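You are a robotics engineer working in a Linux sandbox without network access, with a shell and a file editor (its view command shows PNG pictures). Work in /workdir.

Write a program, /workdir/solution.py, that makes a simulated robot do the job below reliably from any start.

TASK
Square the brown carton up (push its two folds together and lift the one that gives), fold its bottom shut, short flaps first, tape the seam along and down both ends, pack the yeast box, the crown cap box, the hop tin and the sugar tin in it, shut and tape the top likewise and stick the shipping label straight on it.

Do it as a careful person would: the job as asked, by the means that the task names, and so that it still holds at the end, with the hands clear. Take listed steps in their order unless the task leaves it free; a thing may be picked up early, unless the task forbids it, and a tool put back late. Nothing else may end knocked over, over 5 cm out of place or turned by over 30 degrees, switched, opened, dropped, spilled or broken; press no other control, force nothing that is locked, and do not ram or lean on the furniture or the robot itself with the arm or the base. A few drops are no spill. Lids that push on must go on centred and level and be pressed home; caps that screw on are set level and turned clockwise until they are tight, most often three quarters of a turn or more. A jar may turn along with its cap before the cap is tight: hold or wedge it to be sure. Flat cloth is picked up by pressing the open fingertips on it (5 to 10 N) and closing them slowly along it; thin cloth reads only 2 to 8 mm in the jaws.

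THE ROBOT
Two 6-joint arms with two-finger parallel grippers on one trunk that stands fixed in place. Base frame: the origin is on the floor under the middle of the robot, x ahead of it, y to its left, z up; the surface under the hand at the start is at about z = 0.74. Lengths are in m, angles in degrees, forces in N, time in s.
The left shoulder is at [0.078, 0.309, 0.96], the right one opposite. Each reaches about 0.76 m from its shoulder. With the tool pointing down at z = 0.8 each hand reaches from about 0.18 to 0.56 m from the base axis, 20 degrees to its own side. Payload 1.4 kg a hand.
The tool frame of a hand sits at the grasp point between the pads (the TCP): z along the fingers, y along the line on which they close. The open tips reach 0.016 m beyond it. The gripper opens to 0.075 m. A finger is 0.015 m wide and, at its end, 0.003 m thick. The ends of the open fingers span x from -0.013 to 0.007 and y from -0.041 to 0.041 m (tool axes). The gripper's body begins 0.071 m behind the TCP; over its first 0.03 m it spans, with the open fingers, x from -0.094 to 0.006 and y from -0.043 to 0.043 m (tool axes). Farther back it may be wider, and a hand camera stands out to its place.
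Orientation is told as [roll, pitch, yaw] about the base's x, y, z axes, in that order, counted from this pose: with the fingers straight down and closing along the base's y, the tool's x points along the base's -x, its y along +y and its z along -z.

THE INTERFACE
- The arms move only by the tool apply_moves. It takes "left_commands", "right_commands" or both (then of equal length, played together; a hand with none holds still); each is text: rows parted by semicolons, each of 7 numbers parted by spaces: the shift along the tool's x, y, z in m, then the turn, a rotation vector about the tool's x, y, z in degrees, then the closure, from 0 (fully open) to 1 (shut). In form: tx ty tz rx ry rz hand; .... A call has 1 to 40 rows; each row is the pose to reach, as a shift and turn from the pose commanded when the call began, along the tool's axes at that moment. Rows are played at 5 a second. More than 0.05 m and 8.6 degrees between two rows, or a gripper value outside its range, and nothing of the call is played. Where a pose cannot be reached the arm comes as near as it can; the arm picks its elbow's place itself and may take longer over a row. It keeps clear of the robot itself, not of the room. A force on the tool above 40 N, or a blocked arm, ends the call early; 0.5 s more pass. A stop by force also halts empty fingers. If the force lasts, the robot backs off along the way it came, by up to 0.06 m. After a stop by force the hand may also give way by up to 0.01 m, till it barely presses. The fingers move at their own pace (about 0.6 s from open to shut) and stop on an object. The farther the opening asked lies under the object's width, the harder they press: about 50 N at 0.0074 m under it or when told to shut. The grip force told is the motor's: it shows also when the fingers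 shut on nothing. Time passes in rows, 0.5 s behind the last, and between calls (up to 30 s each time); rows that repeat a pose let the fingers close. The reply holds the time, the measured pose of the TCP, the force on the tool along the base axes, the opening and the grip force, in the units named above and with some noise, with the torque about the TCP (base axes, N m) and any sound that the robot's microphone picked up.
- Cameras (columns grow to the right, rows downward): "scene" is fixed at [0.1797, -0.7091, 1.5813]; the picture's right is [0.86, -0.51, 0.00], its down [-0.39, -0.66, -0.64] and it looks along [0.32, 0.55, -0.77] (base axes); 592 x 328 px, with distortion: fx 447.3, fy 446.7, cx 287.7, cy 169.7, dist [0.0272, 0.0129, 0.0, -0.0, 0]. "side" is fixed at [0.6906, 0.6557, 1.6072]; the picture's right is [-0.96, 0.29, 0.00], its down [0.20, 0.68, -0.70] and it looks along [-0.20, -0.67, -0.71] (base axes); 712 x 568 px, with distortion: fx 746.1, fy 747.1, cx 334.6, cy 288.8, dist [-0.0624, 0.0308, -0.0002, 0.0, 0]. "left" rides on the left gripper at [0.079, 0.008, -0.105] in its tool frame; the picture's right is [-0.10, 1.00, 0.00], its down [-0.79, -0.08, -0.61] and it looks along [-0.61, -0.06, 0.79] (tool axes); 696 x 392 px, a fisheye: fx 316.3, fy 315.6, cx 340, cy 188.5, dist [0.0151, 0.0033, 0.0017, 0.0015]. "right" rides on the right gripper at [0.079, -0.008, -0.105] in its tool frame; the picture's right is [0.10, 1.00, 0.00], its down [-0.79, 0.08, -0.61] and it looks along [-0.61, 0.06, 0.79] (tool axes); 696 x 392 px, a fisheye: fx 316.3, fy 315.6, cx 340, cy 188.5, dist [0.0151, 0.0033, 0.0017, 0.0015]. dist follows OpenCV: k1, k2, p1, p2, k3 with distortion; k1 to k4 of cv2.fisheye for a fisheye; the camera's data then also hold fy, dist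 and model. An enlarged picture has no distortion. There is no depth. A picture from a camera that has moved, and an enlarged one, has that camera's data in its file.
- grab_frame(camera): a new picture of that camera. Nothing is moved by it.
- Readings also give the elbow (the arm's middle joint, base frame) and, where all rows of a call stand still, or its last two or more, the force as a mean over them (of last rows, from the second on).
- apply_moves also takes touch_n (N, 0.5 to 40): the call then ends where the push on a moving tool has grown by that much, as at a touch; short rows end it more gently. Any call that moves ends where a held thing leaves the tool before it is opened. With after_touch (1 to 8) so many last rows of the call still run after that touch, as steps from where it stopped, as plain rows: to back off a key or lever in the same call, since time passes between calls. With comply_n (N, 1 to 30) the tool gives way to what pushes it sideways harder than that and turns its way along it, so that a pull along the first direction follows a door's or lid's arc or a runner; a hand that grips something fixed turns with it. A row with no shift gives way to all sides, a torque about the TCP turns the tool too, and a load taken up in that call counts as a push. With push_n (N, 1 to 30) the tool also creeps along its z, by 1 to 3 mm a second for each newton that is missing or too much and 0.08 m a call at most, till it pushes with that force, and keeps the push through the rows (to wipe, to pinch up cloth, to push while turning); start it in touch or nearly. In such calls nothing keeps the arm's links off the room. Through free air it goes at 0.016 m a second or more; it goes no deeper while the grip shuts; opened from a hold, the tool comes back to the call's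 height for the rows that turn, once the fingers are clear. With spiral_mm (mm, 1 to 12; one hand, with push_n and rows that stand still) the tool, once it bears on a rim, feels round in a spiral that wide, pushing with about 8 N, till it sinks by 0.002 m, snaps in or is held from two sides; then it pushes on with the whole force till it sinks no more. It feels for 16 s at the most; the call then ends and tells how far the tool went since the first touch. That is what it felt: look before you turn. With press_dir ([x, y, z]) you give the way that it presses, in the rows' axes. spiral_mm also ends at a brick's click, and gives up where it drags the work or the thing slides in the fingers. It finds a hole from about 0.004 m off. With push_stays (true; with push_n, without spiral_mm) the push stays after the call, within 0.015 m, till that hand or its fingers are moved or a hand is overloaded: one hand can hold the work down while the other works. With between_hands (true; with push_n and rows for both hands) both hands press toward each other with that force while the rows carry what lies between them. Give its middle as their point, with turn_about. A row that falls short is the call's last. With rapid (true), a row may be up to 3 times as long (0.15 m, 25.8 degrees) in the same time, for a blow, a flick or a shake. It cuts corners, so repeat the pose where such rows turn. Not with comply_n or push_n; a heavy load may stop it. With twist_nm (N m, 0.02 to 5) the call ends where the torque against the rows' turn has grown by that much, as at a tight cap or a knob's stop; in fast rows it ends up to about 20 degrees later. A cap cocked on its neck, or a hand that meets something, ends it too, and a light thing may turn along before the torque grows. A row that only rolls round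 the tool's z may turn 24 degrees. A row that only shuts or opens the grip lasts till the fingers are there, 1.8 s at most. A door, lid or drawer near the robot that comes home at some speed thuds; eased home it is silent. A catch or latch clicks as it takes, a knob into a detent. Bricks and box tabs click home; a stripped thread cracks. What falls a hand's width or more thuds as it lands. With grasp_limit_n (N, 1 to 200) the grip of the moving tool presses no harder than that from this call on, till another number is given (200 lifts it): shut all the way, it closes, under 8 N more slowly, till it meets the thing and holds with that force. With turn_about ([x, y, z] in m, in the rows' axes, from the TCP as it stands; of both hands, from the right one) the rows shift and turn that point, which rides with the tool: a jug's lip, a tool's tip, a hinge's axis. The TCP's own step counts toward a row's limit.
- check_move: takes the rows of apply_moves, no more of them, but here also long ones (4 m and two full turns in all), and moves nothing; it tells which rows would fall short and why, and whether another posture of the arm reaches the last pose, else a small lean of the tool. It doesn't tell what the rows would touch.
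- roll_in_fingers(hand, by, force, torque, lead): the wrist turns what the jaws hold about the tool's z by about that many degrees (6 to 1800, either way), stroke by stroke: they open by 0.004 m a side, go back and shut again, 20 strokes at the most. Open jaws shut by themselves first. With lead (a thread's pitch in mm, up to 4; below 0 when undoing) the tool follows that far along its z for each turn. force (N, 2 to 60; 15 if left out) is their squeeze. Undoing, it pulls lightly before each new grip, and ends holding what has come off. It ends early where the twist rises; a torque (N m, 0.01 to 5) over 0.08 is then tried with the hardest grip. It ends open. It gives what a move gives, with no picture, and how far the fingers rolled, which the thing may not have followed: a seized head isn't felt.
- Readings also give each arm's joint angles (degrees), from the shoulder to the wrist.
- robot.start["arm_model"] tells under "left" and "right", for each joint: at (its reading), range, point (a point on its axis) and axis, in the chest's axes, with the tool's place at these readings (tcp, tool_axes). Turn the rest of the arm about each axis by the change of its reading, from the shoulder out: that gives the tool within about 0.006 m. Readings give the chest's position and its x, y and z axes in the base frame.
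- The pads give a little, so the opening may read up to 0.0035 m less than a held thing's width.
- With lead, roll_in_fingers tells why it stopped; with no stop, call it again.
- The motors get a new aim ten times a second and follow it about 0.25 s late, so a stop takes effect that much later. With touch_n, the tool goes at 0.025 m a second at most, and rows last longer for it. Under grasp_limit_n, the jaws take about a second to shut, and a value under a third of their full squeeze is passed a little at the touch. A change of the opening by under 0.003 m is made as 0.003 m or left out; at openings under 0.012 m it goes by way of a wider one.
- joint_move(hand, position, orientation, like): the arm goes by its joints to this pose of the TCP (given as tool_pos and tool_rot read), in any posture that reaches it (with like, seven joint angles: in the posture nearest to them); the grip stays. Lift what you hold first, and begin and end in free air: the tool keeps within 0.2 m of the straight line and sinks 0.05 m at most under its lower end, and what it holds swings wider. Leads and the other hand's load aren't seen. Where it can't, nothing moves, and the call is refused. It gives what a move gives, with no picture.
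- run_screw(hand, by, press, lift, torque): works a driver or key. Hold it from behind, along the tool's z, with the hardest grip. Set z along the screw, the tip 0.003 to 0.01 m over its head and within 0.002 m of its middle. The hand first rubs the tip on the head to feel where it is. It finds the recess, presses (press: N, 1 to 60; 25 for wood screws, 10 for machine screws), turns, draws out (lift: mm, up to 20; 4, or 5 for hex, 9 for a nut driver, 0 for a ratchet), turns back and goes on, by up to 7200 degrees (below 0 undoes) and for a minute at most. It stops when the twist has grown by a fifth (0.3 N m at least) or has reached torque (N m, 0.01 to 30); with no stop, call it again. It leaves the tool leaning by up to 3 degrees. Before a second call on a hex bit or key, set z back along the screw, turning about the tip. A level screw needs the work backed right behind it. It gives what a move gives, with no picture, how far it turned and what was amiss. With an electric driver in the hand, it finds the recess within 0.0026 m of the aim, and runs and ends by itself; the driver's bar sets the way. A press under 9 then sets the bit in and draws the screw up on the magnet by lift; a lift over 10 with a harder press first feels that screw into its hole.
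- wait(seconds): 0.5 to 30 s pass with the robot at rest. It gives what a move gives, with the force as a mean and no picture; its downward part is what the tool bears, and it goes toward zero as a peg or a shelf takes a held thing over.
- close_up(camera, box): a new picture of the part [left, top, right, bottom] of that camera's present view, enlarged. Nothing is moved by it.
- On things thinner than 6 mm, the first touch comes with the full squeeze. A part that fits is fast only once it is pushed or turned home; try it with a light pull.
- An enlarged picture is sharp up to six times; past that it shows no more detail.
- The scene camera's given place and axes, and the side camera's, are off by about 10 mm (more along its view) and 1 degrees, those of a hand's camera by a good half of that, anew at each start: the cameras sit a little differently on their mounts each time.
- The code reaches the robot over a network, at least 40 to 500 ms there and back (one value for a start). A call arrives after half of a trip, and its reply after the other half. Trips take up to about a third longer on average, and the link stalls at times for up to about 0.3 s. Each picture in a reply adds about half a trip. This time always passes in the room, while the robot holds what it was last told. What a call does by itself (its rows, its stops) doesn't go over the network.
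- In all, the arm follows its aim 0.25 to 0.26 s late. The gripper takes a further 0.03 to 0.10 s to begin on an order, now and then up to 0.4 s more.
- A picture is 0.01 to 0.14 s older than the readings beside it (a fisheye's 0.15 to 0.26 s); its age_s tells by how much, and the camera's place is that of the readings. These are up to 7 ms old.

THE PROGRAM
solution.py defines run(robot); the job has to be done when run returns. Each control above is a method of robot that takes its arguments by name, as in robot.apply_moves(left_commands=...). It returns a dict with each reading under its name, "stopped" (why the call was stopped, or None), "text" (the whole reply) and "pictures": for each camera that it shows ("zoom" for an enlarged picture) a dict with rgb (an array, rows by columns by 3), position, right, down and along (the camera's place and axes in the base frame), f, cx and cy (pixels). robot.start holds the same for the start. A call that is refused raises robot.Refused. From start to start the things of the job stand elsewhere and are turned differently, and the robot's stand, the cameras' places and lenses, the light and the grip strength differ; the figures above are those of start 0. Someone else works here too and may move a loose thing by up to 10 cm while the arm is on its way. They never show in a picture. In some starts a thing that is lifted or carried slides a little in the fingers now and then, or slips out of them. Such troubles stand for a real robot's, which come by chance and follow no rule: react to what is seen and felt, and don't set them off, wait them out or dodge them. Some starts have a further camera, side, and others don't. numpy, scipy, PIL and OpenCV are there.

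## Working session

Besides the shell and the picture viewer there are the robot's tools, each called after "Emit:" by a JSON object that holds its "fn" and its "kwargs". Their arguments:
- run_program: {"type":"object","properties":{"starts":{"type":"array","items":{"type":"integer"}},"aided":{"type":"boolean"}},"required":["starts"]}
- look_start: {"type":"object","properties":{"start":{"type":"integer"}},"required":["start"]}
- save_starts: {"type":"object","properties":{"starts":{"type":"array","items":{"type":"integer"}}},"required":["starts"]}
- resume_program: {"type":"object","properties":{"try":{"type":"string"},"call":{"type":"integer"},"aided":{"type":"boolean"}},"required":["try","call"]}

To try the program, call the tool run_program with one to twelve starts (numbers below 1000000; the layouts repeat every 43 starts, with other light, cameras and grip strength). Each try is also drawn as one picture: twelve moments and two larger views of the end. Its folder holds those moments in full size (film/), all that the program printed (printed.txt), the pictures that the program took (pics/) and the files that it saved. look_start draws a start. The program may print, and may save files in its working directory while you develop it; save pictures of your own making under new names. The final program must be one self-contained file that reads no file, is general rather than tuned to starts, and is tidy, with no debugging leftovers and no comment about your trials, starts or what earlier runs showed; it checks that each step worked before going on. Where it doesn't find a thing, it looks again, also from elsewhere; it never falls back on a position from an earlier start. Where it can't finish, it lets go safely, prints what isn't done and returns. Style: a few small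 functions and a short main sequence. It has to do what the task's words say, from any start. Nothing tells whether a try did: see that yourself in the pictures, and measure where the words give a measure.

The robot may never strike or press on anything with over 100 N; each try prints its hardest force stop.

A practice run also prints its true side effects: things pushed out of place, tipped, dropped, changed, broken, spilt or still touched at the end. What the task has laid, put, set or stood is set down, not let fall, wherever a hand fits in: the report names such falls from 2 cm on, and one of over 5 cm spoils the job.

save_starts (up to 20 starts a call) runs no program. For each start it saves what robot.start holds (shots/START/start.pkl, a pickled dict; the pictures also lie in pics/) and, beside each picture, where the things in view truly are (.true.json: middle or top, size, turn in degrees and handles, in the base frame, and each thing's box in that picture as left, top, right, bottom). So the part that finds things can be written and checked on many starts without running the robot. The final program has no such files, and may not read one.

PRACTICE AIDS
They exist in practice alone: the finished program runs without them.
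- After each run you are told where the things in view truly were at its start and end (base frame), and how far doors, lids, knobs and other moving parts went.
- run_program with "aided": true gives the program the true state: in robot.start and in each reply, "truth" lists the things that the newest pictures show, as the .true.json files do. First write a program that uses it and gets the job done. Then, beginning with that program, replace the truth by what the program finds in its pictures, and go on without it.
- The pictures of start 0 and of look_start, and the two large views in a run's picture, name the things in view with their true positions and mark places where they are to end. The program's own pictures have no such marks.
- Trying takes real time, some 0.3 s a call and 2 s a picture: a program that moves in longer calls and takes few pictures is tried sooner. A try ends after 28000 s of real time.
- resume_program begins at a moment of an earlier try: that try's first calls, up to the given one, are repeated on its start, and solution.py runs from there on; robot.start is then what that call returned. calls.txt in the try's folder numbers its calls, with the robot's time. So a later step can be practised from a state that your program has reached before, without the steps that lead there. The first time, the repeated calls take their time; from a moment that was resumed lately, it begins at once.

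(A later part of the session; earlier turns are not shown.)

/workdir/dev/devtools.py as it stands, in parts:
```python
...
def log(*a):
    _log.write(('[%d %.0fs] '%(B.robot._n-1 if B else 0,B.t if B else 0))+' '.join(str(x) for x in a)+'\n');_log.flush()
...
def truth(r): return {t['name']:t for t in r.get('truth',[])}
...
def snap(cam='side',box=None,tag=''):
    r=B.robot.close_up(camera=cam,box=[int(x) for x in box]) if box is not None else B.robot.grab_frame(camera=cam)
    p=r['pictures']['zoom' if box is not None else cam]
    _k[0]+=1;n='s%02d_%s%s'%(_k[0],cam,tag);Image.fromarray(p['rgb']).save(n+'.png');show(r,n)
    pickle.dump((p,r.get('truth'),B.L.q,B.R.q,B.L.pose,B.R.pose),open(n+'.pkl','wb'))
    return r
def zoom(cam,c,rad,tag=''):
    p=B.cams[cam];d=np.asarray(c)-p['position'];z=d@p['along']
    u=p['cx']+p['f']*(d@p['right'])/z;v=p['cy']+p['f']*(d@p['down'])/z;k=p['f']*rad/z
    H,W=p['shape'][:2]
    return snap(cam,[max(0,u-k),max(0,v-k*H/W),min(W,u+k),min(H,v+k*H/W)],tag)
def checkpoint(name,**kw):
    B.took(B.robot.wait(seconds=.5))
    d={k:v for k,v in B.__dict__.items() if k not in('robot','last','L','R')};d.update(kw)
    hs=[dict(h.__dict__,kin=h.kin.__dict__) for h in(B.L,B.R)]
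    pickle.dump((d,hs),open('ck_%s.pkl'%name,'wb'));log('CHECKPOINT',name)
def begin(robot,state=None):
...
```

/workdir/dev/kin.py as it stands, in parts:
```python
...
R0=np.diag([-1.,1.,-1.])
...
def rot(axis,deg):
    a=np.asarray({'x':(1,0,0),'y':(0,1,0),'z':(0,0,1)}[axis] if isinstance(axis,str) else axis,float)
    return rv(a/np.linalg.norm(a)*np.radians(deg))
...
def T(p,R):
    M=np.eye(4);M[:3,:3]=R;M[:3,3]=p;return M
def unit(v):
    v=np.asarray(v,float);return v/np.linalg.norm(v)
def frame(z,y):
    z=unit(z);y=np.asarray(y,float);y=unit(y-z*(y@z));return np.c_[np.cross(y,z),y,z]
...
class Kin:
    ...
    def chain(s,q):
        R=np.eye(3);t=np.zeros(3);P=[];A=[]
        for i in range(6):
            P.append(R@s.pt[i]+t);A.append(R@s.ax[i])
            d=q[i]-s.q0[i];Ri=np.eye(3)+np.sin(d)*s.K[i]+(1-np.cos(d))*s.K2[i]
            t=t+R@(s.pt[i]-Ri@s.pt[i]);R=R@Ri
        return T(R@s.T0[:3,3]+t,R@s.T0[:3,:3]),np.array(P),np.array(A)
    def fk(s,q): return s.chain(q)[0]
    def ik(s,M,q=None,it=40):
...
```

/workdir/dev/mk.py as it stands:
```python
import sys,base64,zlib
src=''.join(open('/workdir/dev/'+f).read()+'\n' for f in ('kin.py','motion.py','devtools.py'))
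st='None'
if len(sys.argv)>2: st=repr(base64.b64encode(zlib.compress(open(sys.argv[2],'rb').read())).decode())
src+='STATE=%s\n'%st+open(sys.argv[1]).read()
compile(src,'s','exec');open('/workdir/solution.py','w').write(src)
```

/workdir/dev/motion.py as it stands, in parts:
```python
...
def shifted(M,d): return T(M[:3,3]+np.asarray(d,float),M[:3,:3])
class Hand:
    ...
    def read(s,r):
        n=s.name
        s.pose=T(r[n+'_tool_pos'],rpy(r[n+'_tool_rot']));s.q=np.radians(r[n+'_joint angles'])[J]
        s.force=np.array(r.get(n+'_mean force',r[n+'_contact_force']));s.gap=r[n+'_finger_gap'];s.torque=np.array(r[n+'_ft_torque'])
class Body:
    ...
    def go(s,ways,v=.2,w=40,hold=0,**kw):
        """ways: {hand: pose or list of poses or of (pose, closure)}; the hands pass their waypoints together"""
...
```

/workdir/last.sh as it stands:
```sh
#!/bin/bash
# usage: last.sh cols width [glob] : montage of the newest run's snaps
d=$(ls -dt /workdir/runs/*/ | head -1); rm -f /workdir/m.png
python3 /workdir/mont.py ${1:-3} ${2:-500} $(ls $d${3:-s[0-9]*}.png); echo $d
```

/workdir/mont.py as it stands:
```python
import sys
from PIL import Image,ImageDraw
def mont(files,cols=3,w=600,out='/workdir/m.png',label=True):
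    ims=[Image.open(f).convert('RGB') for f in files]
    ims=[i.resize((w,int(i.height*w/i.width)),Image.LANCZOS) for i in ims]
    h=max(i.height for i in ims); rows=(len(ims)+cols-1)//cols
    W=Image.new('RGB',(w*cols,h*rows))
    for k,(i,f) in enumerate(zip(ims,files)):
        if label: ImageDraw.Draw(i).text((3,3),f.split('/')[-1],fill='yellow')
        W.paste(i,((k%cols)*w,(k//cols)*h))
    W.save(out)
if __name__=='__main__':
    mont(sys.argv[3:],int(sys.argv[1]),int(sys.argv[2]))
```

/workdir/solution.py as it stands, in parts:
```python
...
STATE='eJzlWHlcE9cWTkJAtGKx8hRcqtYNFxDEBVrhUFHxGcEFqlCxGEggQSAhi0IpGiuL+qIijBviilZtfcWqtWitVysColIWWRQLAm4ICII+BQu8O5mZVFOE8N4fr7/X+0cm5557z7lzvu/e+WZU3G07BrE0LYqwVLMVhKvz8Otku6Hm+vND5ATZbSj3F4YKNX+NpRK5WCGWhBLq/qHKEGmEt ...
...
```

Emit:
{"fn": "resume_program", "kwargs": {"try": "007_start8", "call": 9, "aided": true}}

```text
start 8: the program ran to its end; ended at 23 s after 16 calls; force stops 0; side effects: kit carton right is still touched; kit carton left is still touched; picture: runs/009_start8/film.png
truly, at the start (base frame, m): brown carton middle [0.38, 0.025, 0.742], turned -90.0 degrees; yeast box middle [0.347, 0.226, 0.755], turned 36.0 degrees; brown carton inside top [0.335, 0.025, 0.828], turned -90.0 degrees; crown cap box middle [0.239, 0.373, 0.76], turned 145.0 degrees; hop tin middle [0.586, 0.04, 0.76], turned -139.0 degrees; sugar tin middle [0.471, 0.241, 0.759], turned -167.0 degrees; shipping label middle [0.565, -0.33, 0.815], turned -90.0 degrees; red tape gun middle [0.399, -0.448, 0.769], turned 5.0 degrees; brown carton left wall middle [0.38, 0.06, 0.749], turned to 2.0 degrees (shut 90.0, open 0.0); brown carton left bottom flap middle [0.29, 0.06, 0.749], turned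 to 0.0 degrees (shut 90.0, open 0.0); brown carton left top flap middle [0.47, 0.06, 0.749], turned to 0.0 degrees (shut 90.0, open 0.0); brown carton front bottom flap middle [0.286, 0.025, 0.742], turned to 0.0 degrees (shut 90.0, open 0.0); spacer tube middle [0.33, -0.695, 0.805], turned -90.0 degrees; brown carton front top flap middle [0.474, 0.025, 0.742], turned to 0.0 degrees (shut 90.0, open 0.0); spacer tube middle [0.385, -0.695, 0.805], turned -90.0 degrees; brown carton right bottom flap middle [0.29, -0.18, 0.745], turned to -0.0 degrees (shut 90.0, open 0.0)
truly, at the end (base frame, m): yeast box middle [0.346, 0.226, 0.755], turned 36.0 degrees; brown carton inside top [0.337, 0.031, 0.829], turned -90.0 degrees; crown cap box middle [0.239, 0.373, 0.76], turned 145.0 degrees; hop tin middle [0.586, 0.04, 0.76], turned -139.0 degrees; sugar tin middle [0.471, 0.241, 0.759], turned -167.0 degrees; shipping label middle [0.565, -0.33, 0.815], turned -90.0 degrees; brown carton left wall middle [0.382, 0.066, 0.749], turned to 2.0 degrees (shut 90.0, open 0.0); brown carton right wall middle [0.381, -0.174, 0.745], turned to 2.0 degrees (shut 90.0, open 0.0); brown carton left bottom flap middle [0.292, 0.067, 0.749], turned to 0.0 degrees (shut 90.0, open 0.0); brown carton left top flap middle [0.472, 0.066, 0.749], turned to 0.0 degrees (shut 90.0, open 0.0); brown carton back wall middle [0.381, -0.139, 0.752], turned to 178.0 degrees (shut 90.0, open 0.0); brown carton right top flap middle [0.471, -0.174, 0.745], turned to 0.0 degrees (shut 90.0, open 0.0); brown carton front bottom flap middle [0.288, 0.032, 0.742], turned to 0.0 degrees (shut 90.0, open 0.0); brown carton front top flap middle [0.476, 0.031, 0.742], turned to 0.2 degrees (shut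 90.0, open 0.0); brown carton back top flap middle [0.475, -0.139, 0.752], turned to 0.0 degrees (shut 90.0, open 0.0); brown carton back bottom flap middle [0.287, -0.138, 0.752], turned to 0.0 degrees (shut 90.0, open 0.0)
truly, parts that move: brown carton left wall turns from 90 (shut) to 0 (open) degrees: 2 at the start, 2 to 2 on the way, 2 at the end; brown carton left bottom flap turns from 90 (shut) to 0 (open) degrees: 0 at the start, 0 to 0 on the way, 0 at the end; brown carton left top flap turns from 90 (shut) to 0 (open) degrees: 0 at the start, 0 to 0 on the way, 0 at the end; brown carton front bottom flap turns from 90 (shut) to 0 (open) degrees: 0 at the start, 0 to 0 on the way, 0 at the end; brown carton front top flap turns from 90 (shut) to 0 (open) degrees: 0 at the start, 0 to 0.2 on the way, 0.2 at the end; brown carton right bottom flap turns from 90 (shut) to 0 (open) degrees: -0 at the start, -0 to -0 on the way, -0 at the end; brown carton right top flap turns from 90 (shut) to 0 (open) degrees: -0 at the start, -0 to -0 on the way, 0 at the end; brown carton back wall turns from 90 (shut) to 0 (open) degrees: 178 at the start, 178 to 178 on the way, 178 at the end
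```

```bash
cd /workdir; cat $(ls -dt runs/*/ | head -1)log.txt
```

```text
[1 10s] play 3  r [ 0.384 -0.286  0.763] err [4. 2. 5.] 2.0deg F [-4.3  3.4  3.5] gap 0.075 q [-15  36 118  30  70  73]
[2 11s] play 4  l [0.38  0.154 0.758] err [ 0. -2.  1.] 0.4deg F [-0.6 -0.1  1.3] gap 0.075 q [ 18  33 118  30  90 107] r [ 0.38  -0.272  0.758] err [ 0. -1.  4.] 0.8deg F [ 0.5 -0.8  1. ] gap 0.075 q [-12  37 119  28  70  77]
[3 13s] play 4  l [0.381 0.15  0.759] err [-4. 13. -4.] 3.0deg F [-1.6  3.7  0.1] gap 0.075 q [ 18  33 117  29  89 107] r [ 0.378 -0.268  0.756] err [  2. -11.  -2.] 2.6deg F [ 0.3 -3.4  0.2] gap 0.075 q [-12  37 120  28  70  77]
[3 13s] f 5 [ 0.  1. 89.] [  0.2  20.7 -89.4]
[4 13s]    s01_side bw 178.0; lw 2.0; rw 2.0
[5 14s] play 4  l [0.38  0.148 0.759] err [ -7.  30. -11.] 7.0deg F [-1.3  8.   0.6] gap 0.075 q [ 18  33 117  29  89 106] r [ 0.378 -0.267  0.757] err [  7. -24.  -6.] 5.6deg F [ 2.5 -8.6  0.4] gap 0.075 q [-12  37 120  28  70  76]
[5 14s] f 10 [-0.2  0.8 87.9] [  0.2  20.9 -89.2]
[6 14s]    s02_side bw 178.0; lw 2.0; rw 2.0
[7 16s] play 4  l [0.38  0.147 0.759] err [-10.  47. -19.] 10.7deg F [ 2.6 10.8 -0.6] gap 0.075 q [ 18  33 117  29  89 106] r [ 0.378 -0.266  0.757] err [ 13. -36. -10.] 8.6deg F [  1.7 -12.6   1.6] gap 0.075 q [-12  37 120  28  69  76]
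[7 16s] f 15 [-0.4  1.  87.6] [  0.2  21.1 -89. ]
[8 16s]    s03_side bw 178.0; lw 2.0; rw 2.0
[9 18s] play 5  l [0.38  0.146 0.76 ] err [-11.  64. -27.] 15.1deg F [ 0.2 14.7 -1.3] gap 0.075 q [ 19  33 117  30  90 106] r [ 0.378 -0.264  0.757] err [ 19. -48. -15.] 11.7deg F [ -1.3 -15.7   2.7] gap 0.075 q [-12  37 119  28  69  76]
[9 18s] f 20 [-0.4  0.7 87.6] [  0.2  21.1 -88.7]
[10 18s]    s04_side bw 178.0; lw 2.0; rw 2.0
[11 20s] play 5  l [0.38  0.145 0.76 ] err [-11.  81. -36.] 19.5deg F [-2.3 19.8  0.4] gap 0.075 q [ 19  33 117  30  90 106] r [ 0.378 -0.263  0.757] err [ 25. -59. -20.] 14.8deg F [ -0.2 -20.1   2.6] gap 0.075 q [-11  37 119  28  69  76]
[11 20s] f 25 [-0.5  0.4 87.6] [  0.2  21.2 -88.6]
[12 20s]    s05_side bw 178.0; lw 2.0; rw 2.0
[13 22s] play 5  l [0.38  0.144 0.761] err [-10.  97. -45.] 23.9deg F [ 2.4 21.9 -0.5] gap 0.075 q [ 19  33 117  30  90 107] r [ 0.378 -0.262  0.758] err [ 30. -70. -26.] 17.9deg F [ -1.4 -23.9   4.1] gap 0.075 q [-11  37 119  28  69  76]
[13 22s] f 30 [-0.5  0.2 87.6] [  0.2  21.2 -88.4]
[14 22s]    s06_side bw 178.0; lw 2.0; rw 2.0
[15 23s] play 4  l [0.38  0.143 0.761] err [ -9. 110. -53.] 27.5deg F [ 2.9 24.3 -1.4] gap 0.075 q [ 20  33 117  30  90 107] r [ 0.378 -0.261  0.758] err [ 35. -77. -30.] 20.9deg F [  2.3 -28.2   2.7] gap 0.075 q [-11  37 120  28  70  77]
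[15 23s] f 34 [-0.7 -0.1 87.6] [  0.4  20.8 -88.3]
[16 23s]    s07_side bw 178.0; lw 2.0; rw 2.0
```

```bash
cd /workdir/dev; cat >> devtools.py <<'E'
CAM={'left':(np.array([.079,.008,-.105]),np.array([[-.10,1,0],[-.79,-.08,-.61],[-.61,-.06,.79]]).T),'right':(np.array([.079,-.008,-.105]),np.array([[.10,1,0],[-.79,.08,-.61],[-.61,.06,.79]]).T)}
def proj(p,X):
    d=np.atleast_2d(X)-p['position'];x,y,z=d@p['right'],d@p['down'],d@p['along'];k=p.get('dist',[0]*5)
    if p.get('model')=='fisheye':
        r=np.hypot(x,y)+1e-12;t=np.arctan2(r,z);s=t*(1+k[0]*t**2+k[1]*t**4+k[2]*t**6+k[3]*t**8)/r
    else:
        r2=(x*x+y*y)/z**2;s=(1+k[0]*r2+k[1]*r2**2)/z
    return np.c_[p['cx']+p['f']*s*x,p['cy']+p.get('fy',p['f'])*s*y]
def hzoom(h,c,rad,tag=''):
    p=snap(h.name)['pictures'][h.name];u,v=proj(p,c)[0];k=p['f']*rad/np.linalg.norm(np.array(c)-p['position']);H,W=p['rgb'].shape[:2]
    return snap(h.name,[max(0,u-k),max(0,v-k*H/W),min(W,u+k),min(H,v+k*H/W)],'z'+tag)
E
cat > e2.py <<'E'
def run(robot):
    B=begin(robot,STATE);L,R=B.L,B.R
    RR=rot('x',12)@frame((0,0,-1),(-1,0,0))
    B.go({R:T((.33,-.29,.9),RR)})
    B.go({R:T((.33,-.29,.77),RR)},hold=2)
    hzoom(R,(.33,-.265,.75),.04)
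    B.go({R:T((.33,-.29,.9),RR)})
    B.go({R:T((.50,-.48,.86),rot('y',-10)@R0)},hold=2)
    hzoom(R,(.52,-.48,.77),.08)
    B.go({R:T((.535,-.42,.83),rot('y',-10)@frame((0,0,-1),(1,0,0)))},hold=2)
    hzoom(R,(.53,-.48,.77),.07)
E
python3 mk.py e2.py
```

```text
(no output)
```

Emit:
{"fn": "run_program", "kwargs": {"starts": [8]}}

```text
start 8: the program ran to its end; ended at 14 s after 11 calls; force stops 0; side effects: none; picture: runs/010_start8/film.png
truly, at the start (base frame, m): brown carton middle [0.38, 0.025, 0.742], turned -90.0 degrees; yeast box middle [0.347, 0.226, 0.755], turned 36.0 degrees; brown carton inside top [0.335, 0.025, 0.828], turned -90.0 degrees; crown cap box middle [0.239, 0.373, 0.76], turned 145.0 degrees; hop tin middle [0.586, 0.04, 0.76], turned -139.0 degrees; sugar tin middle [0.471, 0.241, 0.759], turned -167.0 degrees; shipping label middle [0.565, -0.33, 0.815], turned -90.0 degrees; red tape gun middle [0.399, -0.448, 0.769], turned 5.0 degrees; brown carton left wall middle [0.38, 0.06, 0.749], turned to 2.0 degrees (shut 90.0, open 0.0); brown carton left bottom flap middle [0.29, 0.06, 0.749], turned to 0.0 degrees (shut 90.0, open 0.0); brown carton left top flap middle [0.47, 0.06, 0.749], turned to 0.0 degrees (shut 90.0, open 0.0); brown carton front bottom flap middle [0.286, 0.025, 0.742], turned to 0.0 degrees (shut 90.0, open 0.0); spacer tube middle [0.33, -0.695, 0.805], turned -90.0 degrees; brown carton front top flap middle [0.474, 0.025, 0.742], turned to 0.0 degrees (shut 90.0, open 0.0); spacer tube middle [0.385, -0.695, 0.805], turned -90.0 degrees; brown carton right bottom flap middle [0.29, -0.18, 0.745], turned to -0.0 degrees (shut 90.0, open 0.0)
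truly, at the end (base frame, m): brown carton middle [0.38, 0.025, 0.742], turned -90.0 degrees; yeast box middle [0.347, 0.226, 0.755], turned 36.0 degrees; brown carton inside top [0.335, 0.025, 0.828], turned -90.0 degrees; crown cap box middle [0.239, 0.373, 0.76], turned 145.0 degrees; hop tin middle [0.586, 0.04, 0.76], turned -139.0 degrees; sugar tin middle [0.471, 0.241, 0.759], turned -167.0 degrees; shipping label middle [0.565, -0.33, 0.815], turned -90.0 degrees; label feeder middle [0.591, -0.33, 0.777], turned -90.0 degrees; red tape gun middle [0.399, -0.448, 0.769], turned 5.0 degrees; brown carton left wall middle [0.38, 0.06, 0.749], turned to 2.0 degrees (shut 90.0, open 0.0); brown carton left bottom flap middle [0.29, 0.06, 0.749], turned to 0.0 degrees (shut 90.0, open 0.0); brown carton right top flap middle [0.47, -0.18, 0.745], turned to -0.0 degrees (shut 90.0, open 0.0); cheek panel middle [0.445, -0.695, 0.805], turned -90.0 degrees; brown carton left top flap middle [0.47, 0.06, 0.749], turned to 0.0 degrees (shut 90.0, open 0.0); brown carton front bottom flap middle [0.286, 0.025, 0.742], turned to 0.0 degrees (shut 90.0, open 0.0); brown carton back top flap middle [0.474, -0.145, 0.752], turned to 0.0 degrees (shut 90.0, open 0.0)
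truly, parts that move: brown carton left wall turns from 90 (shut) to 0 (open) degrees: 2 at the start, 2 to 2 on the way, 2 at the end; brown carton left bottom flap turns from 90 (shut) to 0 (open) degrees: 0 at the start, 0 to 0 on the way, 0 at the end; brown carton left top flap turns from 90 (shut) to 0 (open) degrees: 0 at the start, 0 to 0 on the way, 0 at the end; brown carton front bottom flap turns from 90 (shut) to 0 (open) degrees: 0 at the start, 0 to 0 on the way, 0 at the end; brown carton front top flap turns from 90 (shut) to 0 (open) degrees: 0 at the start, 0 to 0 on the way, 0 at the end; brown carton right bottom flap turns from 90 (shut) to 0 (open) degrees: -0 at the start, -0 to -0 on the way, -0 at the end; brown carton right wall turns from 90 (shut) to 0 (open) degrees: 2 at the start, 2 to 2 on the way, 2 at the end; brown carton back bottom flap turns from 90 (shut) to 0 (open) degrees: 0 at the start, 0 to 0 on the way, 0 at the end
```

```bash
cd /workdir; ./last.sh 2 660; grep -v "^.*s0" $(ls -dt runs/*/ | head -1)log.txt
```

```text
/workdir/runs/010_start8/
[1 3s] play 12  r [ 0.33  -0.292  0.902] err [ 0. -2.  1.] 0.3deg F [2.7 0.7 1.3] gap 0.075 q [  4   2 120  58  78 -86]
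[2 5s] play 6  r [ 0.331 -0.291  0.771] err [ 0. -2.  1.] 0.3deg F [-0.3 -0.3  1.9] gap 0.075 q [  4  19 134  25  78 -86]
[5 7s] play 4  r [ 0.332 -0.29   0.897] err [ 2.  0. -4.] 0.3deg F [-1.5 -1.2 -3.7] gap 0.075 q [  4   3 120  57  78 -86]
[6 10s] play 14  r [ 0.5   -0.479  0.862] err [-1.  0.  1.] 0.8deg F [-3.9  1.9 -0.3] gap 0.075 q [-22  50  59  61  86 -22]
[9 14s] play 14  r [ 0.533 -0.421  0.827] err [-2. -2. -4.] 0.6deg F [ 6.2 -2.7 -0.4] gap 0.075 q [-20  50  70  52  86  70]
```

View /workdir/m.png

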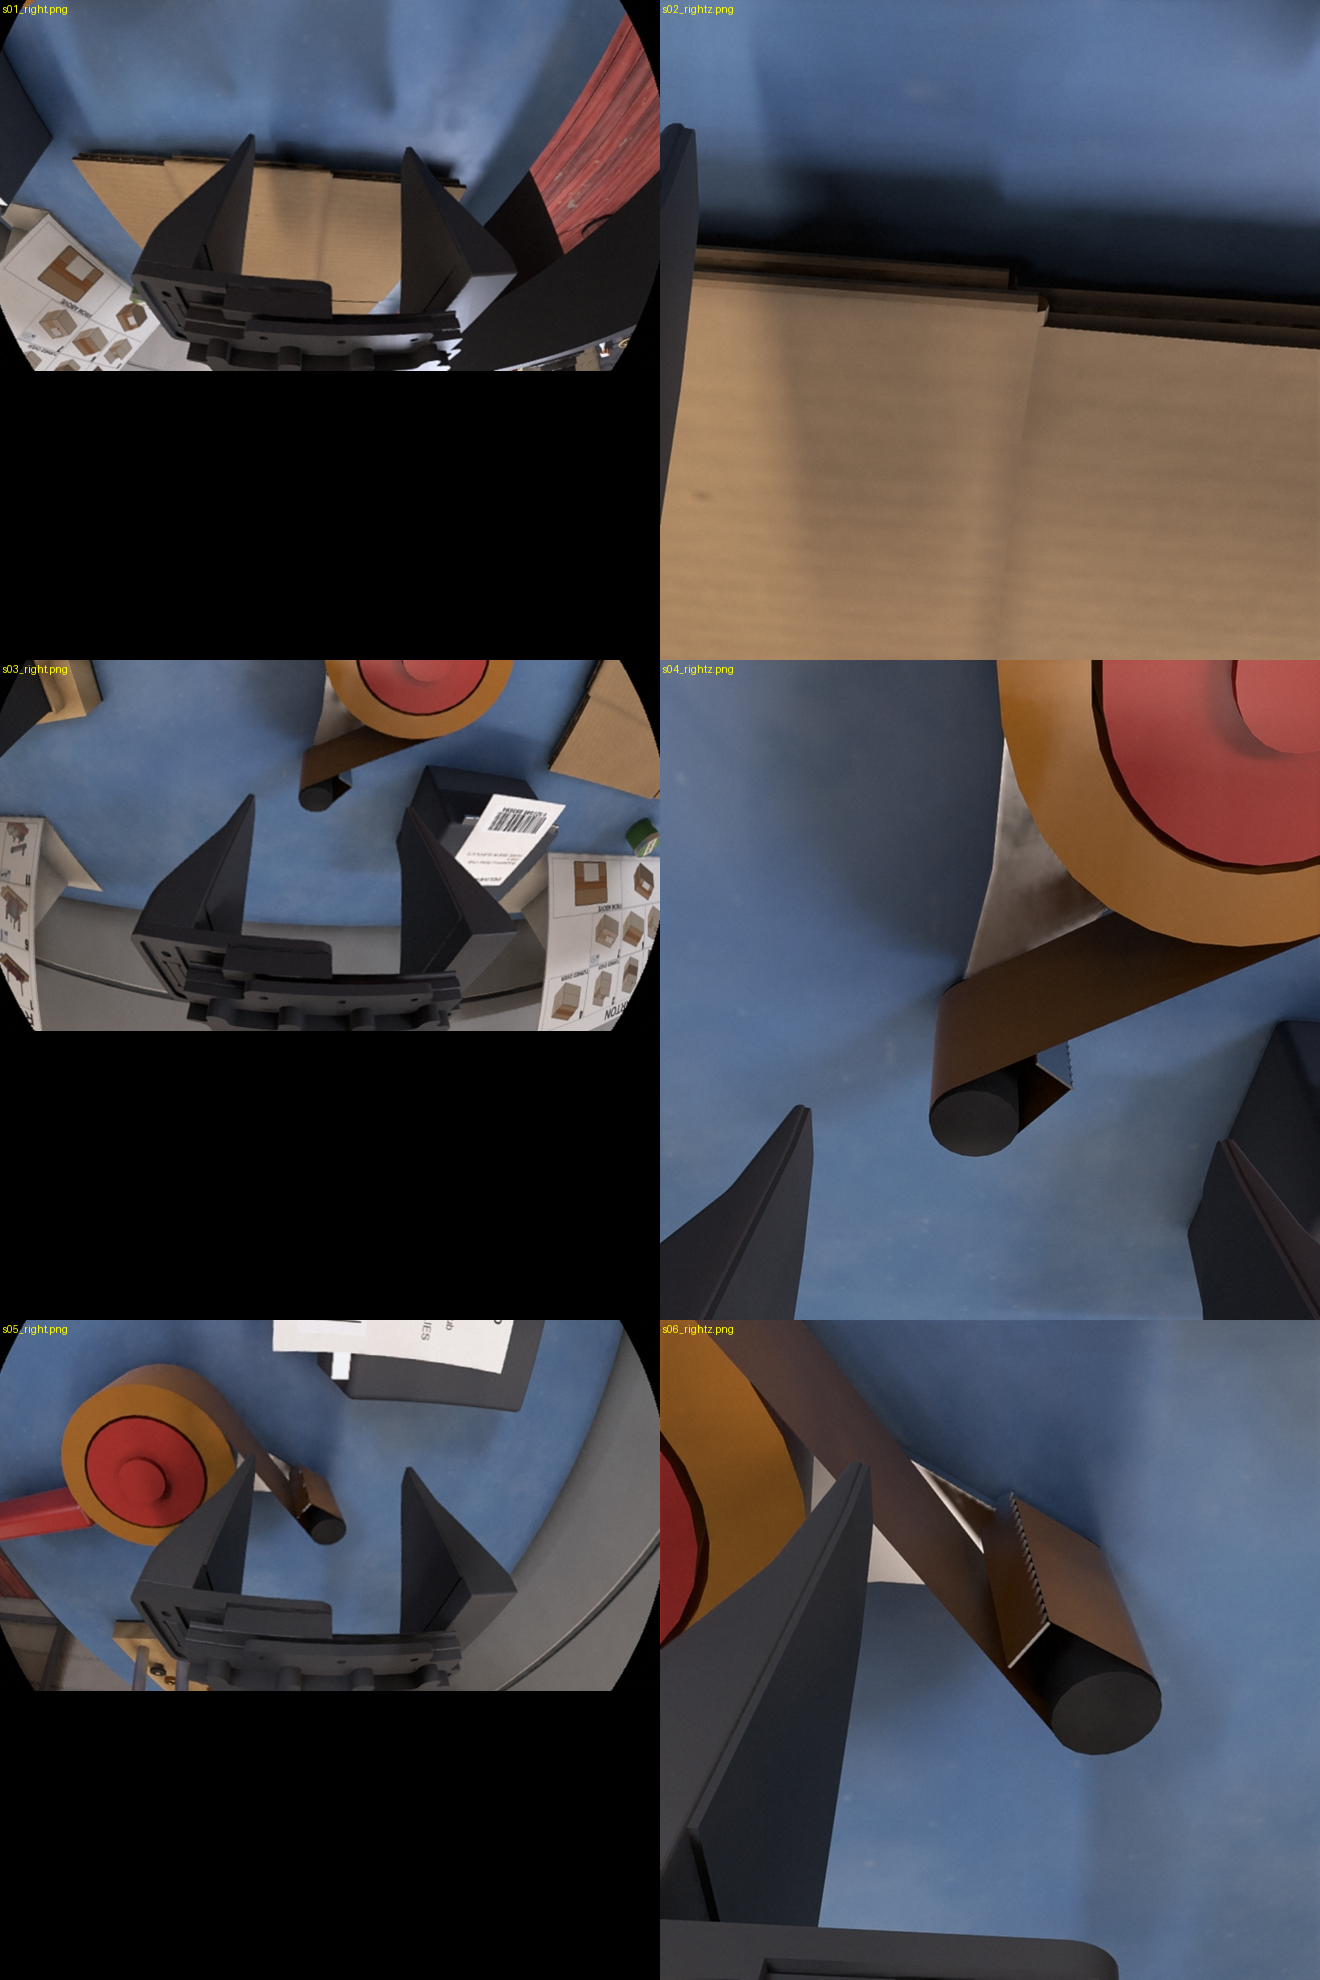

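```bash
cd /workdir; python3 -c "
from PIL import Image
import numpy as np
a=Image.open('runs/010_start8/s02_rightz.png');print(a.size)
b=a.crop((280,240,500,380)).rotate(180).resize((880,560),Image.BICUBIC)
b=Image.fromarray((255*(np.asarray(b)/255.)**.5).astype('uint8'));b.save('m.png')"; python3 - <<'E'
import json,glob
for s in (3,8):
  T={}
  for f in glob.glob(f'/workdir/shots/{s}/pics/*.true.json'):
    for t in json.load(open(f))['things']: T[t['name']]=t
  for n,t in T.items():
    if 'wall' in n or n=='brown carton': print(s,n,t['centre'],t.get('pivot'),t.get('size'))
E
```

```text
(696, 696)
3 brown carton [0.33, 0.075, 0.742] None [0.24, 0.101, 0.004]
3 brown carton back wall [0.33, -0.095, 0.752] [0.33, -0.215, 0.75] None
3 brown carton right wall [0.33, -0.13, 0.745] [0.33, -0.045, 0.743] None
3 brown carton left wall [0.33, 0.11, 0.749] [0.33, 0.025, 0.75] None
8 brown carton [0.38, 0.025, 0.742] None [0.24, 0.101, 0.004]
8 brown carton left wall [0.38, 0.06, 0.749] [0.38, -0.025, 0.75] None
```

View /workdir/m.png

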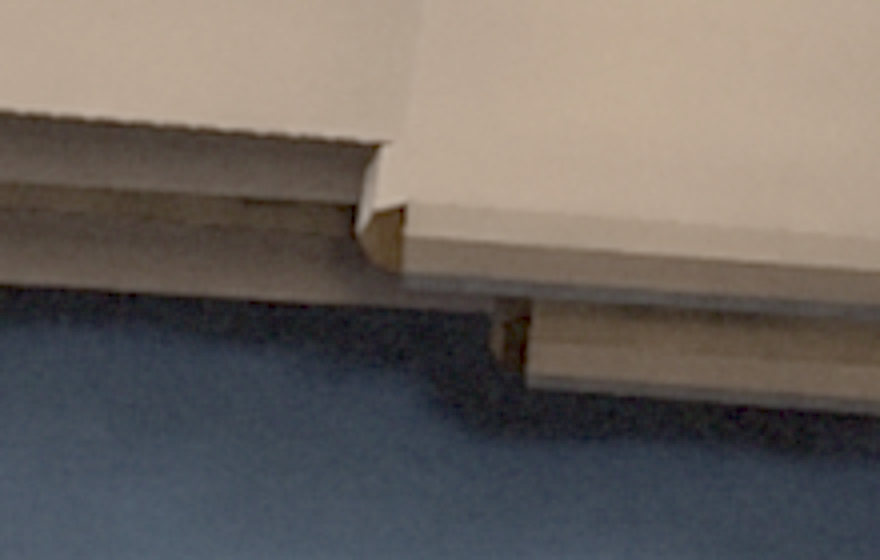

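```bash
cd /workdir/dev; cat > tr.py <<'E'
import json,glob,numpy as np
def things(s):
    T={}
    for f in glob.glob(f'/workdir/shots/{s}/pics/*.true.json'):
        for t in json.load(open(f))['things']: T[t['name']]=t
    return T
def cframe(T):
    i=T['brown carton inside'];a=np.radians(i['yaw']+90);X=np.array([np.cos(a),np.sin(a)]);Y=np.array([-X[1],X[0]])
    return np.array(i['top'][:2])+.045*X+.12*Y,X,Y
if __name__=='__main__':
  for s in range(43):
    T=things(s);A,X,Y=cframe(T);o=[]
    for n in('yeast box','crown cap box','hop tin','sugar tin'):
        t=T[n];a=np.radians(t['yaw']);u=np.array([np.cos(a),np.sin(a)]);v=np.array([-u[1],u[0]])
        g=np.linspace(-.5,.5,9);P=np.array([t['centre'][:2]+i*u*t['size'][0]+j*v*t['size'][1] for i in g for j in g if 'box' in n or i*i+j*j<=.251])
        x,y=(P-A)@X,(P-A)@Y
        if (abs(x)<.055).any(): o.append(y[abs(x)<.055].min())
    print(s,'%.0f'%(1000*min(o+[.3])),end='; ')
E
python3 tr.py
```

```text
0 66; 1 138; 2 26; 3 212; 4 145; 5 150; 6 30; 7 37; 8 36; 9 76; 10 73; 11 38; 12 267; 13 53; 14 300; 15 31; 16 132; 17 107; 18 99; 19 127; 20 61; 21 36; 22 26; 23 60; 24 54; 25 133; 26 38; 27 12; 28 62; 29 81; 30 50; 31 300; 32 300; 33 81; 34 48; 35 86; 36 126; 37 134; 38 158; 39 120; 40 51; 41 75; 42 57; 
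```

```bash
cd /workdir/dev; cat >> motion.py <<'E'
KP=np.array([80,80,80,12,12,12.])
def loaded(h,G,F,at=(0,0,.012)):
    """the pose to command so that the hand stands at G while it pushes with F at the tool point `at`"""
    q,_=h.kin.ik(G,h.q);M,P,A=h.kin.chain(q)
    return h.kin.fk(q+np.cross(A,M[:3,3]+M[:3,:3]@at-P)@np.asarray(F,float)/KP)
E
cat > e1.py <<'E'
def run(robot):
    B=begin(robot,STATE);L,R=B.L,B.R
    x=.38;yl=.145;yr=-.265
    RL=frame((0,0,-1),(-1,0,0));RR=frame((0,0,-1),(1,0,0))
    def tip(p,R): return T(np.array(p)-R@(.007,0,.016),R)
    B.go({L:tip((x,yl+.02,.85),RL),R:tip((x,yr-.02,.85),RR)})
    for tl,tr,f,zl,zr in((10,10,12,.04,0),(10,10,25,.0,.04),(10,10,25,.04,0),(10,10,25,.04,.04),(25,25,25,.04,.04)):
        log('VARIANT',tl,tr,f,zl,zr)
        ML=rot('x',-tl)@RL;MR=rot('x',tr)@RR
        B.go({L:tip((x,yl+.02,.745),ML),R:tip((x,yr-.02,.745),MR)})
        GL=tip((x,yl-.002,.740),ML);GR=tip((x,yr+.002,.740),MR)
        B.go({L:GL,R:GR},v=.05,hold=1)
        def sq(f,zl,zr):
            d=unit((0,.41,zl-zr))*f;k=f*.0004
            return {L:loaded(L,shifted(GL,(0,-k,zl)),-d),R:loaded(R,shifted(GR,(0,k,zr)),d)}
        B.go(sq(6,0,0),v=.1)
        B.go(sq(6,zl/2,zr/2),v=.1)
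        B.go(sq(f,zl/2,zr/2),v=.1)
        B.go(sq(f,zl,zr),v=.05,hold=2)
        t=truth(zoom('side',(x,-.06,.8),.3))
        if max(t[n]['now'] for n in t if 'left wall' in n or 'right wall' in n)>5: checkpoint('b');break
        B.go(sq(6,zl,zr),v=.1);B.go(sq(6,0,0),v=.1)
E
python3 mk.py e1.py; sed -i 's/^_k=\[0\];SHOW=.*/_k=[0];SHOW=["brown carton"]/' devtools.py
```

```text
(no output)
```

Emit:
{"fn": "run_program", "kwargs": {"starts": [38], "aided": true}}

```text
start 38: the program ran to its end; ended at 56 s after 46 calls; force stops 0; side effects: kit carton back is still touched; kit carton left is still touched; picture: runs/011_start38/film.png
truly, at the start (base frame, m): brown carton middle [0.38, 0.025, 0.742], turned -90.0 degrees; yeast box middle [0.315, 0.433, 0.755], turned -161.0 degrees; brown carton inside top [0.335, 0.025, 0.828], turned -90.0 degrees; crown cap box middle [0.236, 0.269, 0.76], turned 10.0 degrees; hop tin middle [0.569, 0.211, 0.76], turned 140.0 degrees; sugar tin middle [0.422, 0.325, 0.759], turned -135.0 degrees; shipping label middle [0.565, -0.33, 0.815], turned -90.0 degrees; brown carton front bottom flap middle [0.286, 0.025, 0.742], turned to 0.0 degrees (shut 90.0, open 0.0); brown carton left bottom flap middle [0.29, 0.06, 0.749], turned to 0.0 degrees (shut 90.0, open 0.0); brown carton back bottom flap middle [0.286, -0.145, 0.752], turned to 0.0 degrees (shut 90.0, open 0.0); brown carton left wall middle [0.38, 0.06, 0.749], turned to 2.0 degrees (shut 90.0, open 0.0); brown carton back wall middle [0.38, -0.145, 0.752], turned to 178.0 degrees (shut 90.0, open 0.0); brown carton right bottom flap middle [0.29, -0.18, 0.745], turned to -0.0 degrees (shut 90.0, open 0.0); brown carton right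 wall middle [0.38, -0.18, 0.745], turned to 2.0 degrees (shut 90.0, open 0.0); brown carton front top flap middle [0.474, 0.025, 0.742], turned to 0.0 degrees (shut 90.0, open 0.0); brown carton left top flap middle [0.47, 0.06, 0.749], turned to 0.0 degrees (shut 90.0, open 0.0)
truly, at the end (base frame, m): brown carton middle [0.378, 0.044, 0.744], turned -88.0 degrees; yeast box middle [0.315, 0.433, 0.755], turned -161.0 degrees; brown carton inside top [0.334, 0.041, 0.831], turned -88.0 degrees; crown cap box middle [0.236, 0.269, 0.76], turned 10.0 degrees; hop tin middle [0.569, 0.211, 0.76], turned 140.0 degrees; sugar tin middle [0.422, 0.325, 0.759], turned -135.0 degrees; shipping label middle [0.565, -0.33, 0.815], turned -90.0 degrees; brown carton left wall middle [0.377, 0.079, 0.752], turned to 2.0 degrees (shut 90.0, open 0.0); brown carton right wall middle [0.384, -0.161, 0.743], turned to 2.0 degrees (shut 90.0, open 0.0); brown carton left top flap middle [0.467, 0.082, 0.751], turned to 0.1 degrees (shut 90.0, open 0.0); brown carton left bottom flap middle [0.287, 0.076, 0.752], turned to -0.1 degrees (shut 90.0, open 0.0); brown carton right bottom flap middle [0.294, -0.164, 0.743], turned to 0.5 degrees (shut 90.0, open 0.0); brown carton back wall middle [0.383, -0.126, 0.751], turned to 178.0 degrees (shut 90.0, open 0.0); brown carton front top flap middle [0.472, 0.047, 0.744], turned to 0.1 degrees (shut 90.0, open 0.0); brown carton front bottom flap middle [0.284, 0.041, 0.744], turned to 0.4 degrees (shut 90.0, open 0.0); brown carton right top flap middle [0.474, -0.158, 0.743], turned to 0.0 degrees (shut 90.0, open 0.0)
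truly, parts that move: brown carton front bottom flap turns from 90 (shut) to 0 (open) degrees: 0 at the start, 0 to 0.5 on the way, 0.4 at the end; brown carton left bottom flap turns from 90 (shut) to 0 (open) degrees: 0 at the start, -0.1 to 0 on the way, -0.1 at the end; brown carton back bottom flap turns from 90 (shut) to 0 (open) degrees: 0 at the start, -0.1 to 0 on the way, -0.1 at the end; brown carton left wall turns from 90 (shut) to 0 (open) degrees: 2 at the start, 2 to 2.1 on the way, 2 at the end; brown carton back wall turns from 90 (shut) to 0 (open) degrees: 178 at the start, 177.9 to 178 on the way, 178 at the end; brown carton right bottom flap turns from 90 (shut) to 0 (open) degrees: -0 at the start, -0 to 0.5 on the way, 0.5 at the end; brown carton right wall turns from 90 (shut) to 0 (open) degrees: 2 at the start, 2 to 2.1 on the way, 2 at the end; brown carton front top flap turns from 90 (shut) to 0 (open) degrees: 0 at the start, 0 to 0.1 on the way, 0.1 at the end
```

```bash
cd /workdir; grep -B1 -E "VARIANT|_side" $(ls -dt runs/*/ | head -1)log.txt | grep -v -A0 "^--" | cut -c1-260 | grep -A1 -E "VARI|_side" | grep -v "^--"; ./last.sh 3 400
```

```text
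[1 3s] VARIANT 10 10 12 0.04 0
[8 10s]    s01_side brown carton [0.381, 0.024, 0.766] y-90.0 t5; bw 178.0; lw 2.0; rw 2.0
[10 13s] VARIANT 10 10 25 0.0 0.04
[17 21s]    s02_side brown carton [0.384, 0.021, 0.751] y-90.0 t4; bw 177.9; lw 2.1; rw 2.1
[19 24s] VARIANT 10 10 25 0.04 0
[26 31s]    s03_side brown carton [0.381, 0.025, 0.763] y-90.0 t4; bw 178.0; lw 2.0; rw 2.0
[28 34s] VARIANT 10 10 25 0.04 0.04
[35 42s]    s04_side brown carton [0.378, 0.049, 0.742] y-89.0 t0; bw 178.0; lw 2.0; rw 2.0
[37 45s] VARIANT 25 25 25 0.04 0.04
[44 53s]    s05_side brown carton [0.378, 0.044, 0.742] y-88.0 t0; bw 178.0; lw 2.0; rw 2.0
/workdir/runs/011_start38/
```

```bash
cd /workdir/dev; cat > e3.py <<'E'
def run(robot):
    B=begin(robot,STATE);L,R=B.L,B.R
    B.go({R:T((.36,-.1,.95),R0),L:T((.35,.3,.95),R0)})
    B.go({L:T((.36,.11,1.0),rot('x',-45)@frame((0,0,-1),(1,0,0)))},hold=1)
    hzoom(L,(.38,-.1,1.0),.12)
    B.go({R:T((.36,-.1,.95),rot('z',90)@R0)},hold=1)
    hzoom(L,(.36,-.08,1.0),.12)
    B.go({L:T((.35,.3,.95),R0)})
    M=rot('y',-40)@rot('z',90)@R0
    def tip(p): return T(np.array(p)-M@(0,.0375,.016),M)
    y=-.16
    B.go({R:[tip((.325,y,.80)),tip((.325,y,.745))]})
    B.go({R:tip((.325,y,.738))},v=.05,hold=1)
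    snap('right')
    B.go({R:tip((.352,y,.738))},v=.03,hold=1)
    snap('right')
    checkpoint('c')
    for x,z in((.356,.752),(.364,.765),(.372,.785),(.38,.81)):
        B.go({R:tip((x,y,z))},v=.03,hold=1)
        snap('right')
    zoom('side',(.48,-.1,.8),.3)
E
python3 mk.py e3.py; python3 - <<'E'
s=open('/workdir/mont.py').read()
s=s.replace("ims=[i.resize((w,int(i.height*w/i.width)),Image.LANCZOS) for i in ims]","ims=[i.resize((int(i.width*k),int(i.height*k)),Image.LANCZOS) for i in ims for k in [min(w/i.width,.8*w/i.height)]]")
s=s.replace("""    h=max(i.height for i in ims); rows=(len(ims)+cols-1)//cols
    W=Image.new('RGB',(w*cols,h*rows))""","""    hs=[max(i.height for i in ims[a:a+cols]) for a in range(0,len(ims),cols)]
    W=Image.new('RGB',(w*cols,sum(hs)))""").replace("(k//cols)*h))","sum(hs[:k//cols])))")
open('/workdir/mont.py','w').write(s)
E
```

```text
(no output)
```

Emit:
{"fn": "run_program", "kwargs": {"starts": [5], "aided": true}}

```text
start 5: the program ran to its end; ended at 30 s after 23 calls; force stops 0; side effects: kit carton back bottom is still touched; picture: runs/012_start5/film.png
truly, at the start (base frame, m): brown carton middle [0.48, -0.025, 0.742], turned -90.0 degrees; yeast box middle [0.635, 0.355, 0.755], turned -146.0 degrees; brown carton inside top [0.435, -0.025, 0.828], turned -90.0 degrees; crown cap box middle [0.475, 0.292, 0.76], turned 67.0 degrees; hop tin middle [0.674, 0.058, 0.76], turned -66.0 degrees; sugar tin middle [0.636, 0.208, 0.759], turned 87.0 degrees; shipping label middle [0.665, -0.38, 0.815], turned -90.0 degrees; brown carton back bottom flap middle [0.386, -0.195, 0.752], turned to 0.0 degrees (shut 90.0, open 0.0); brown carton front bottom flap middle [0.386, -0.025, 0.742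], turned to 0.0 degrees (shut 90.0, open 0.0); brown carton left bottom flap middle [0.39, 0.01, 0.749], turned to 0.0 degrees (shut 90.0, open 0.0); brown carton right bottom flap middle [0.39, -0.23, 0.745], turned to -0.0 degrees (shut 90.0, open 0.0); brown carton back wall middle [0.48, -0.195, 0.752], turned to 178.0 degrees (shut 90.0, open 0.0); brown carton left wall middle [0.48, 0.01, 0.749], turned to 2.0 degrees (shut 90.0, open 0.0); brown carton right wall middle [0.48, -0.23, 0.745], turned to 2.0 degrees (shut 90.0, open 0.0); brown carton back top flap middle [0.574, -0.195, 0.752], turned to 0.0 degrees (shut 90.0, open 0.0); brown carton front top flap middle [0.574, -0.025, 0.742], turned to 0.0 degrees (shut 90.0, open 0.0)
truly, at the end (base frame, m): brown carton middle [0.499, -0.023, 0.771], turned -88.0 degrees; yeast box middle [0.635, 0.355, 0.755], turned -146.0 degrees; brown carton inside top [0.474, -0.024, 0.865], turned -88.0 degrees; crown cap box middle [0.475, 0.292, 0.76], turned 67.0 degrees; hop tin middle [0.674, 0.058, 0.76], turned -66.0 degrees; sugar tin middle [0.636, 0.208, 0.759], turned 87.0 degrees; shipping label middle [0.665, -0.38, 0.815], turned -90.0 degrees; brown carton back bottom flap middle [0.416, -0.196, 0.802], turned to -0.9 degrees (shut 90.0, open 0.0); brown carton right bottom flap middle [0.42, -0.231, 0.793], turned to -0.0 degrees (shut 90.0, open 0.0); brown carton back wall middle [0.508, -0.193, 0.781], turned to 177.6 degrees (shut 90.0, open 0.0); brown carton front bottom flap middle [0.408, -0.027, 0.791], turned to 0.0 degrees (shut 90.0, open 0.0); brown carton right wall middle [0.507, -0.228, 0.774], turned to 2.4 degrees (shut 90.0, open 0.0); brown carton left bottom flap middle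 [0.412, 0.009, 0.797], turned to 0.0 degrees (shut 90.0, open 0.0); brown carton left wall middle [0.5, 0.012, 0.778], turned to 2.4 degrees (shut 90.0, open 0.0); brown carton back top flap middle [0.599, -0.19, 0.761], turned to 0.0 degrees (shut 90.0, open 0.0); brown carton front top flap middle [0.591, -0.02, 0.751], turned to 0.4 degrees (shut 90.0, open 0.0)
truly, parts that move: brown carton back bottom flap turns from 90 (shut) to 0 (open) degrees: 0 at the start, -0.9 to 0 on the way, -0.9 at the end; brown carton front bottom flap turns from 90 (shut) to 0 (open) degrees: 0 at the start, 0 to 0 on the way, 0 at the end; brown carton left bottom flap turns from 90 (shut) to 0 (open) degrees: 0 at the start, 0 to 0 on the way, 0 at the end; brown carton right bottom flap turns from 90 (shut) to 0 (open) degrees: -0 at the start, -0 to -0 on the way, -0 at the end; brown carton back wall turns from 90 (shut) to 0 (open) degrees: 178 at the start, 177.6 to 178 on the way, 177.6 at the end; brown carton left wall turns from 90 (shut) to 0 (open) degrees: 2 at the start, 2 to 2.4 on the way, 2.4 at the end; brown carton right wall turns from 90 (shut) to 0 (open) degrees: 2 at the start, 2 to 2.4 on the way, 2.4 at the end; brown carton back top flap turns from 90 (shut) to 0 (open) degrees: 0 at the start, 0 to 0 on the way, 0 at the end
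```

```bash
cd /workdir; d=$(ls -dt runs/*/ | head -1); tail -n +9 $d/log.txt | cut -c1-220; python3 mont.py 3 520 $d/s02*.png $d/s04*.png $d/s11*.png $d/s05*.png $d/s06*.png $d/s10*.png
```

```text
[9 16s] play 7  r [ 0.344 -0.16   0.783] err [0. 0. 1.] 0.4deg F [-1.2 -0.6  3.5] gap 0.075 q [ 46  22 148 -20 117 -51]
[10 17s] play 2  r [ 0.343 -0.159  0.775] err [-1.  0.  0.] 0.3deg F [ 0.  -0.5  1.1] gap 0.075 q [ 46  24 149 -22 117 -51]
[11 17s]    s05_right brown carton [0.48, -0.025, 0.742] y-90.0 t0; bw 178.0; lw 2.0; rw 2.0
[12 20s] play 6  r [ 0.368 -0.161  0.774] err [-3. -2. -1.] 0.5deg F [-1.2  0.1  1.3] gap 0.075 q [ 42  26 145 -22 116 -55]
[13 20s]    s06_right brown carton [0.481, -0.025, 0.742] y-90.0 t0; bw 178.0; lw 2.0; rw 2.0
[14 21s] CHECKPOINT c
[15 23s] play 4  r [ 0.371 -0.162  0.784] err [-4. -2. -5.] 1.0deg F [ 3.2  2.2 -5.4] gap 0.075 q [ 42  24 144 -18 115 -56]
[16 23s]    s07_right brown carton [0.484, -0.025, 0.743] y-89.0 t1; bw 177.9; lw 2.1; rw 2.1
[17 25s] play 4  r [ 0.378 -0.162  0.796] err [-5. -3. -6.] 1.0deg F [-0.5 -0.4 -1.9] gap 0.075 q [ 41  21 142 -15 115 -56]
[18 25s]    s08_right brown carton [0.49, -0.024, 0.749] y-89.0 t3; bw 177.8; lw 2.2; rw 2.2
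[19 27s] play 5  r [ 0.386 -0.163  0.817] err [-5. -3. -5.] 1.0deg F [ 1.8  2.4 -4.2] gap 0.075 q [ 40  18 140 -10 114 -57]
[20 27s]    s09_right brown carton [0.495, -0.024, 0.759] y-88.0 t7; bw 177.7; lw 2.3; rw 2.3
[21 29s] play 6  r [ 0.394 -0.162  0.84 ] err [-5. -3. -7.] 1.2deg F [-0.5  0.3 -2.3] gap 0.075 q [ 39  14 137  -3 114 -58]
[22 29s]    s10_right brown carton [0.499, -0.023, 0.771] y-88.0 t12; bw 177.6; lw 2.4; rw 2.4
[23 29s]    s11_side brown carton [0.499, -0.023, 0.771] y-88.0 t12; bw 177.6; lw 2.4; rw 2.4
```

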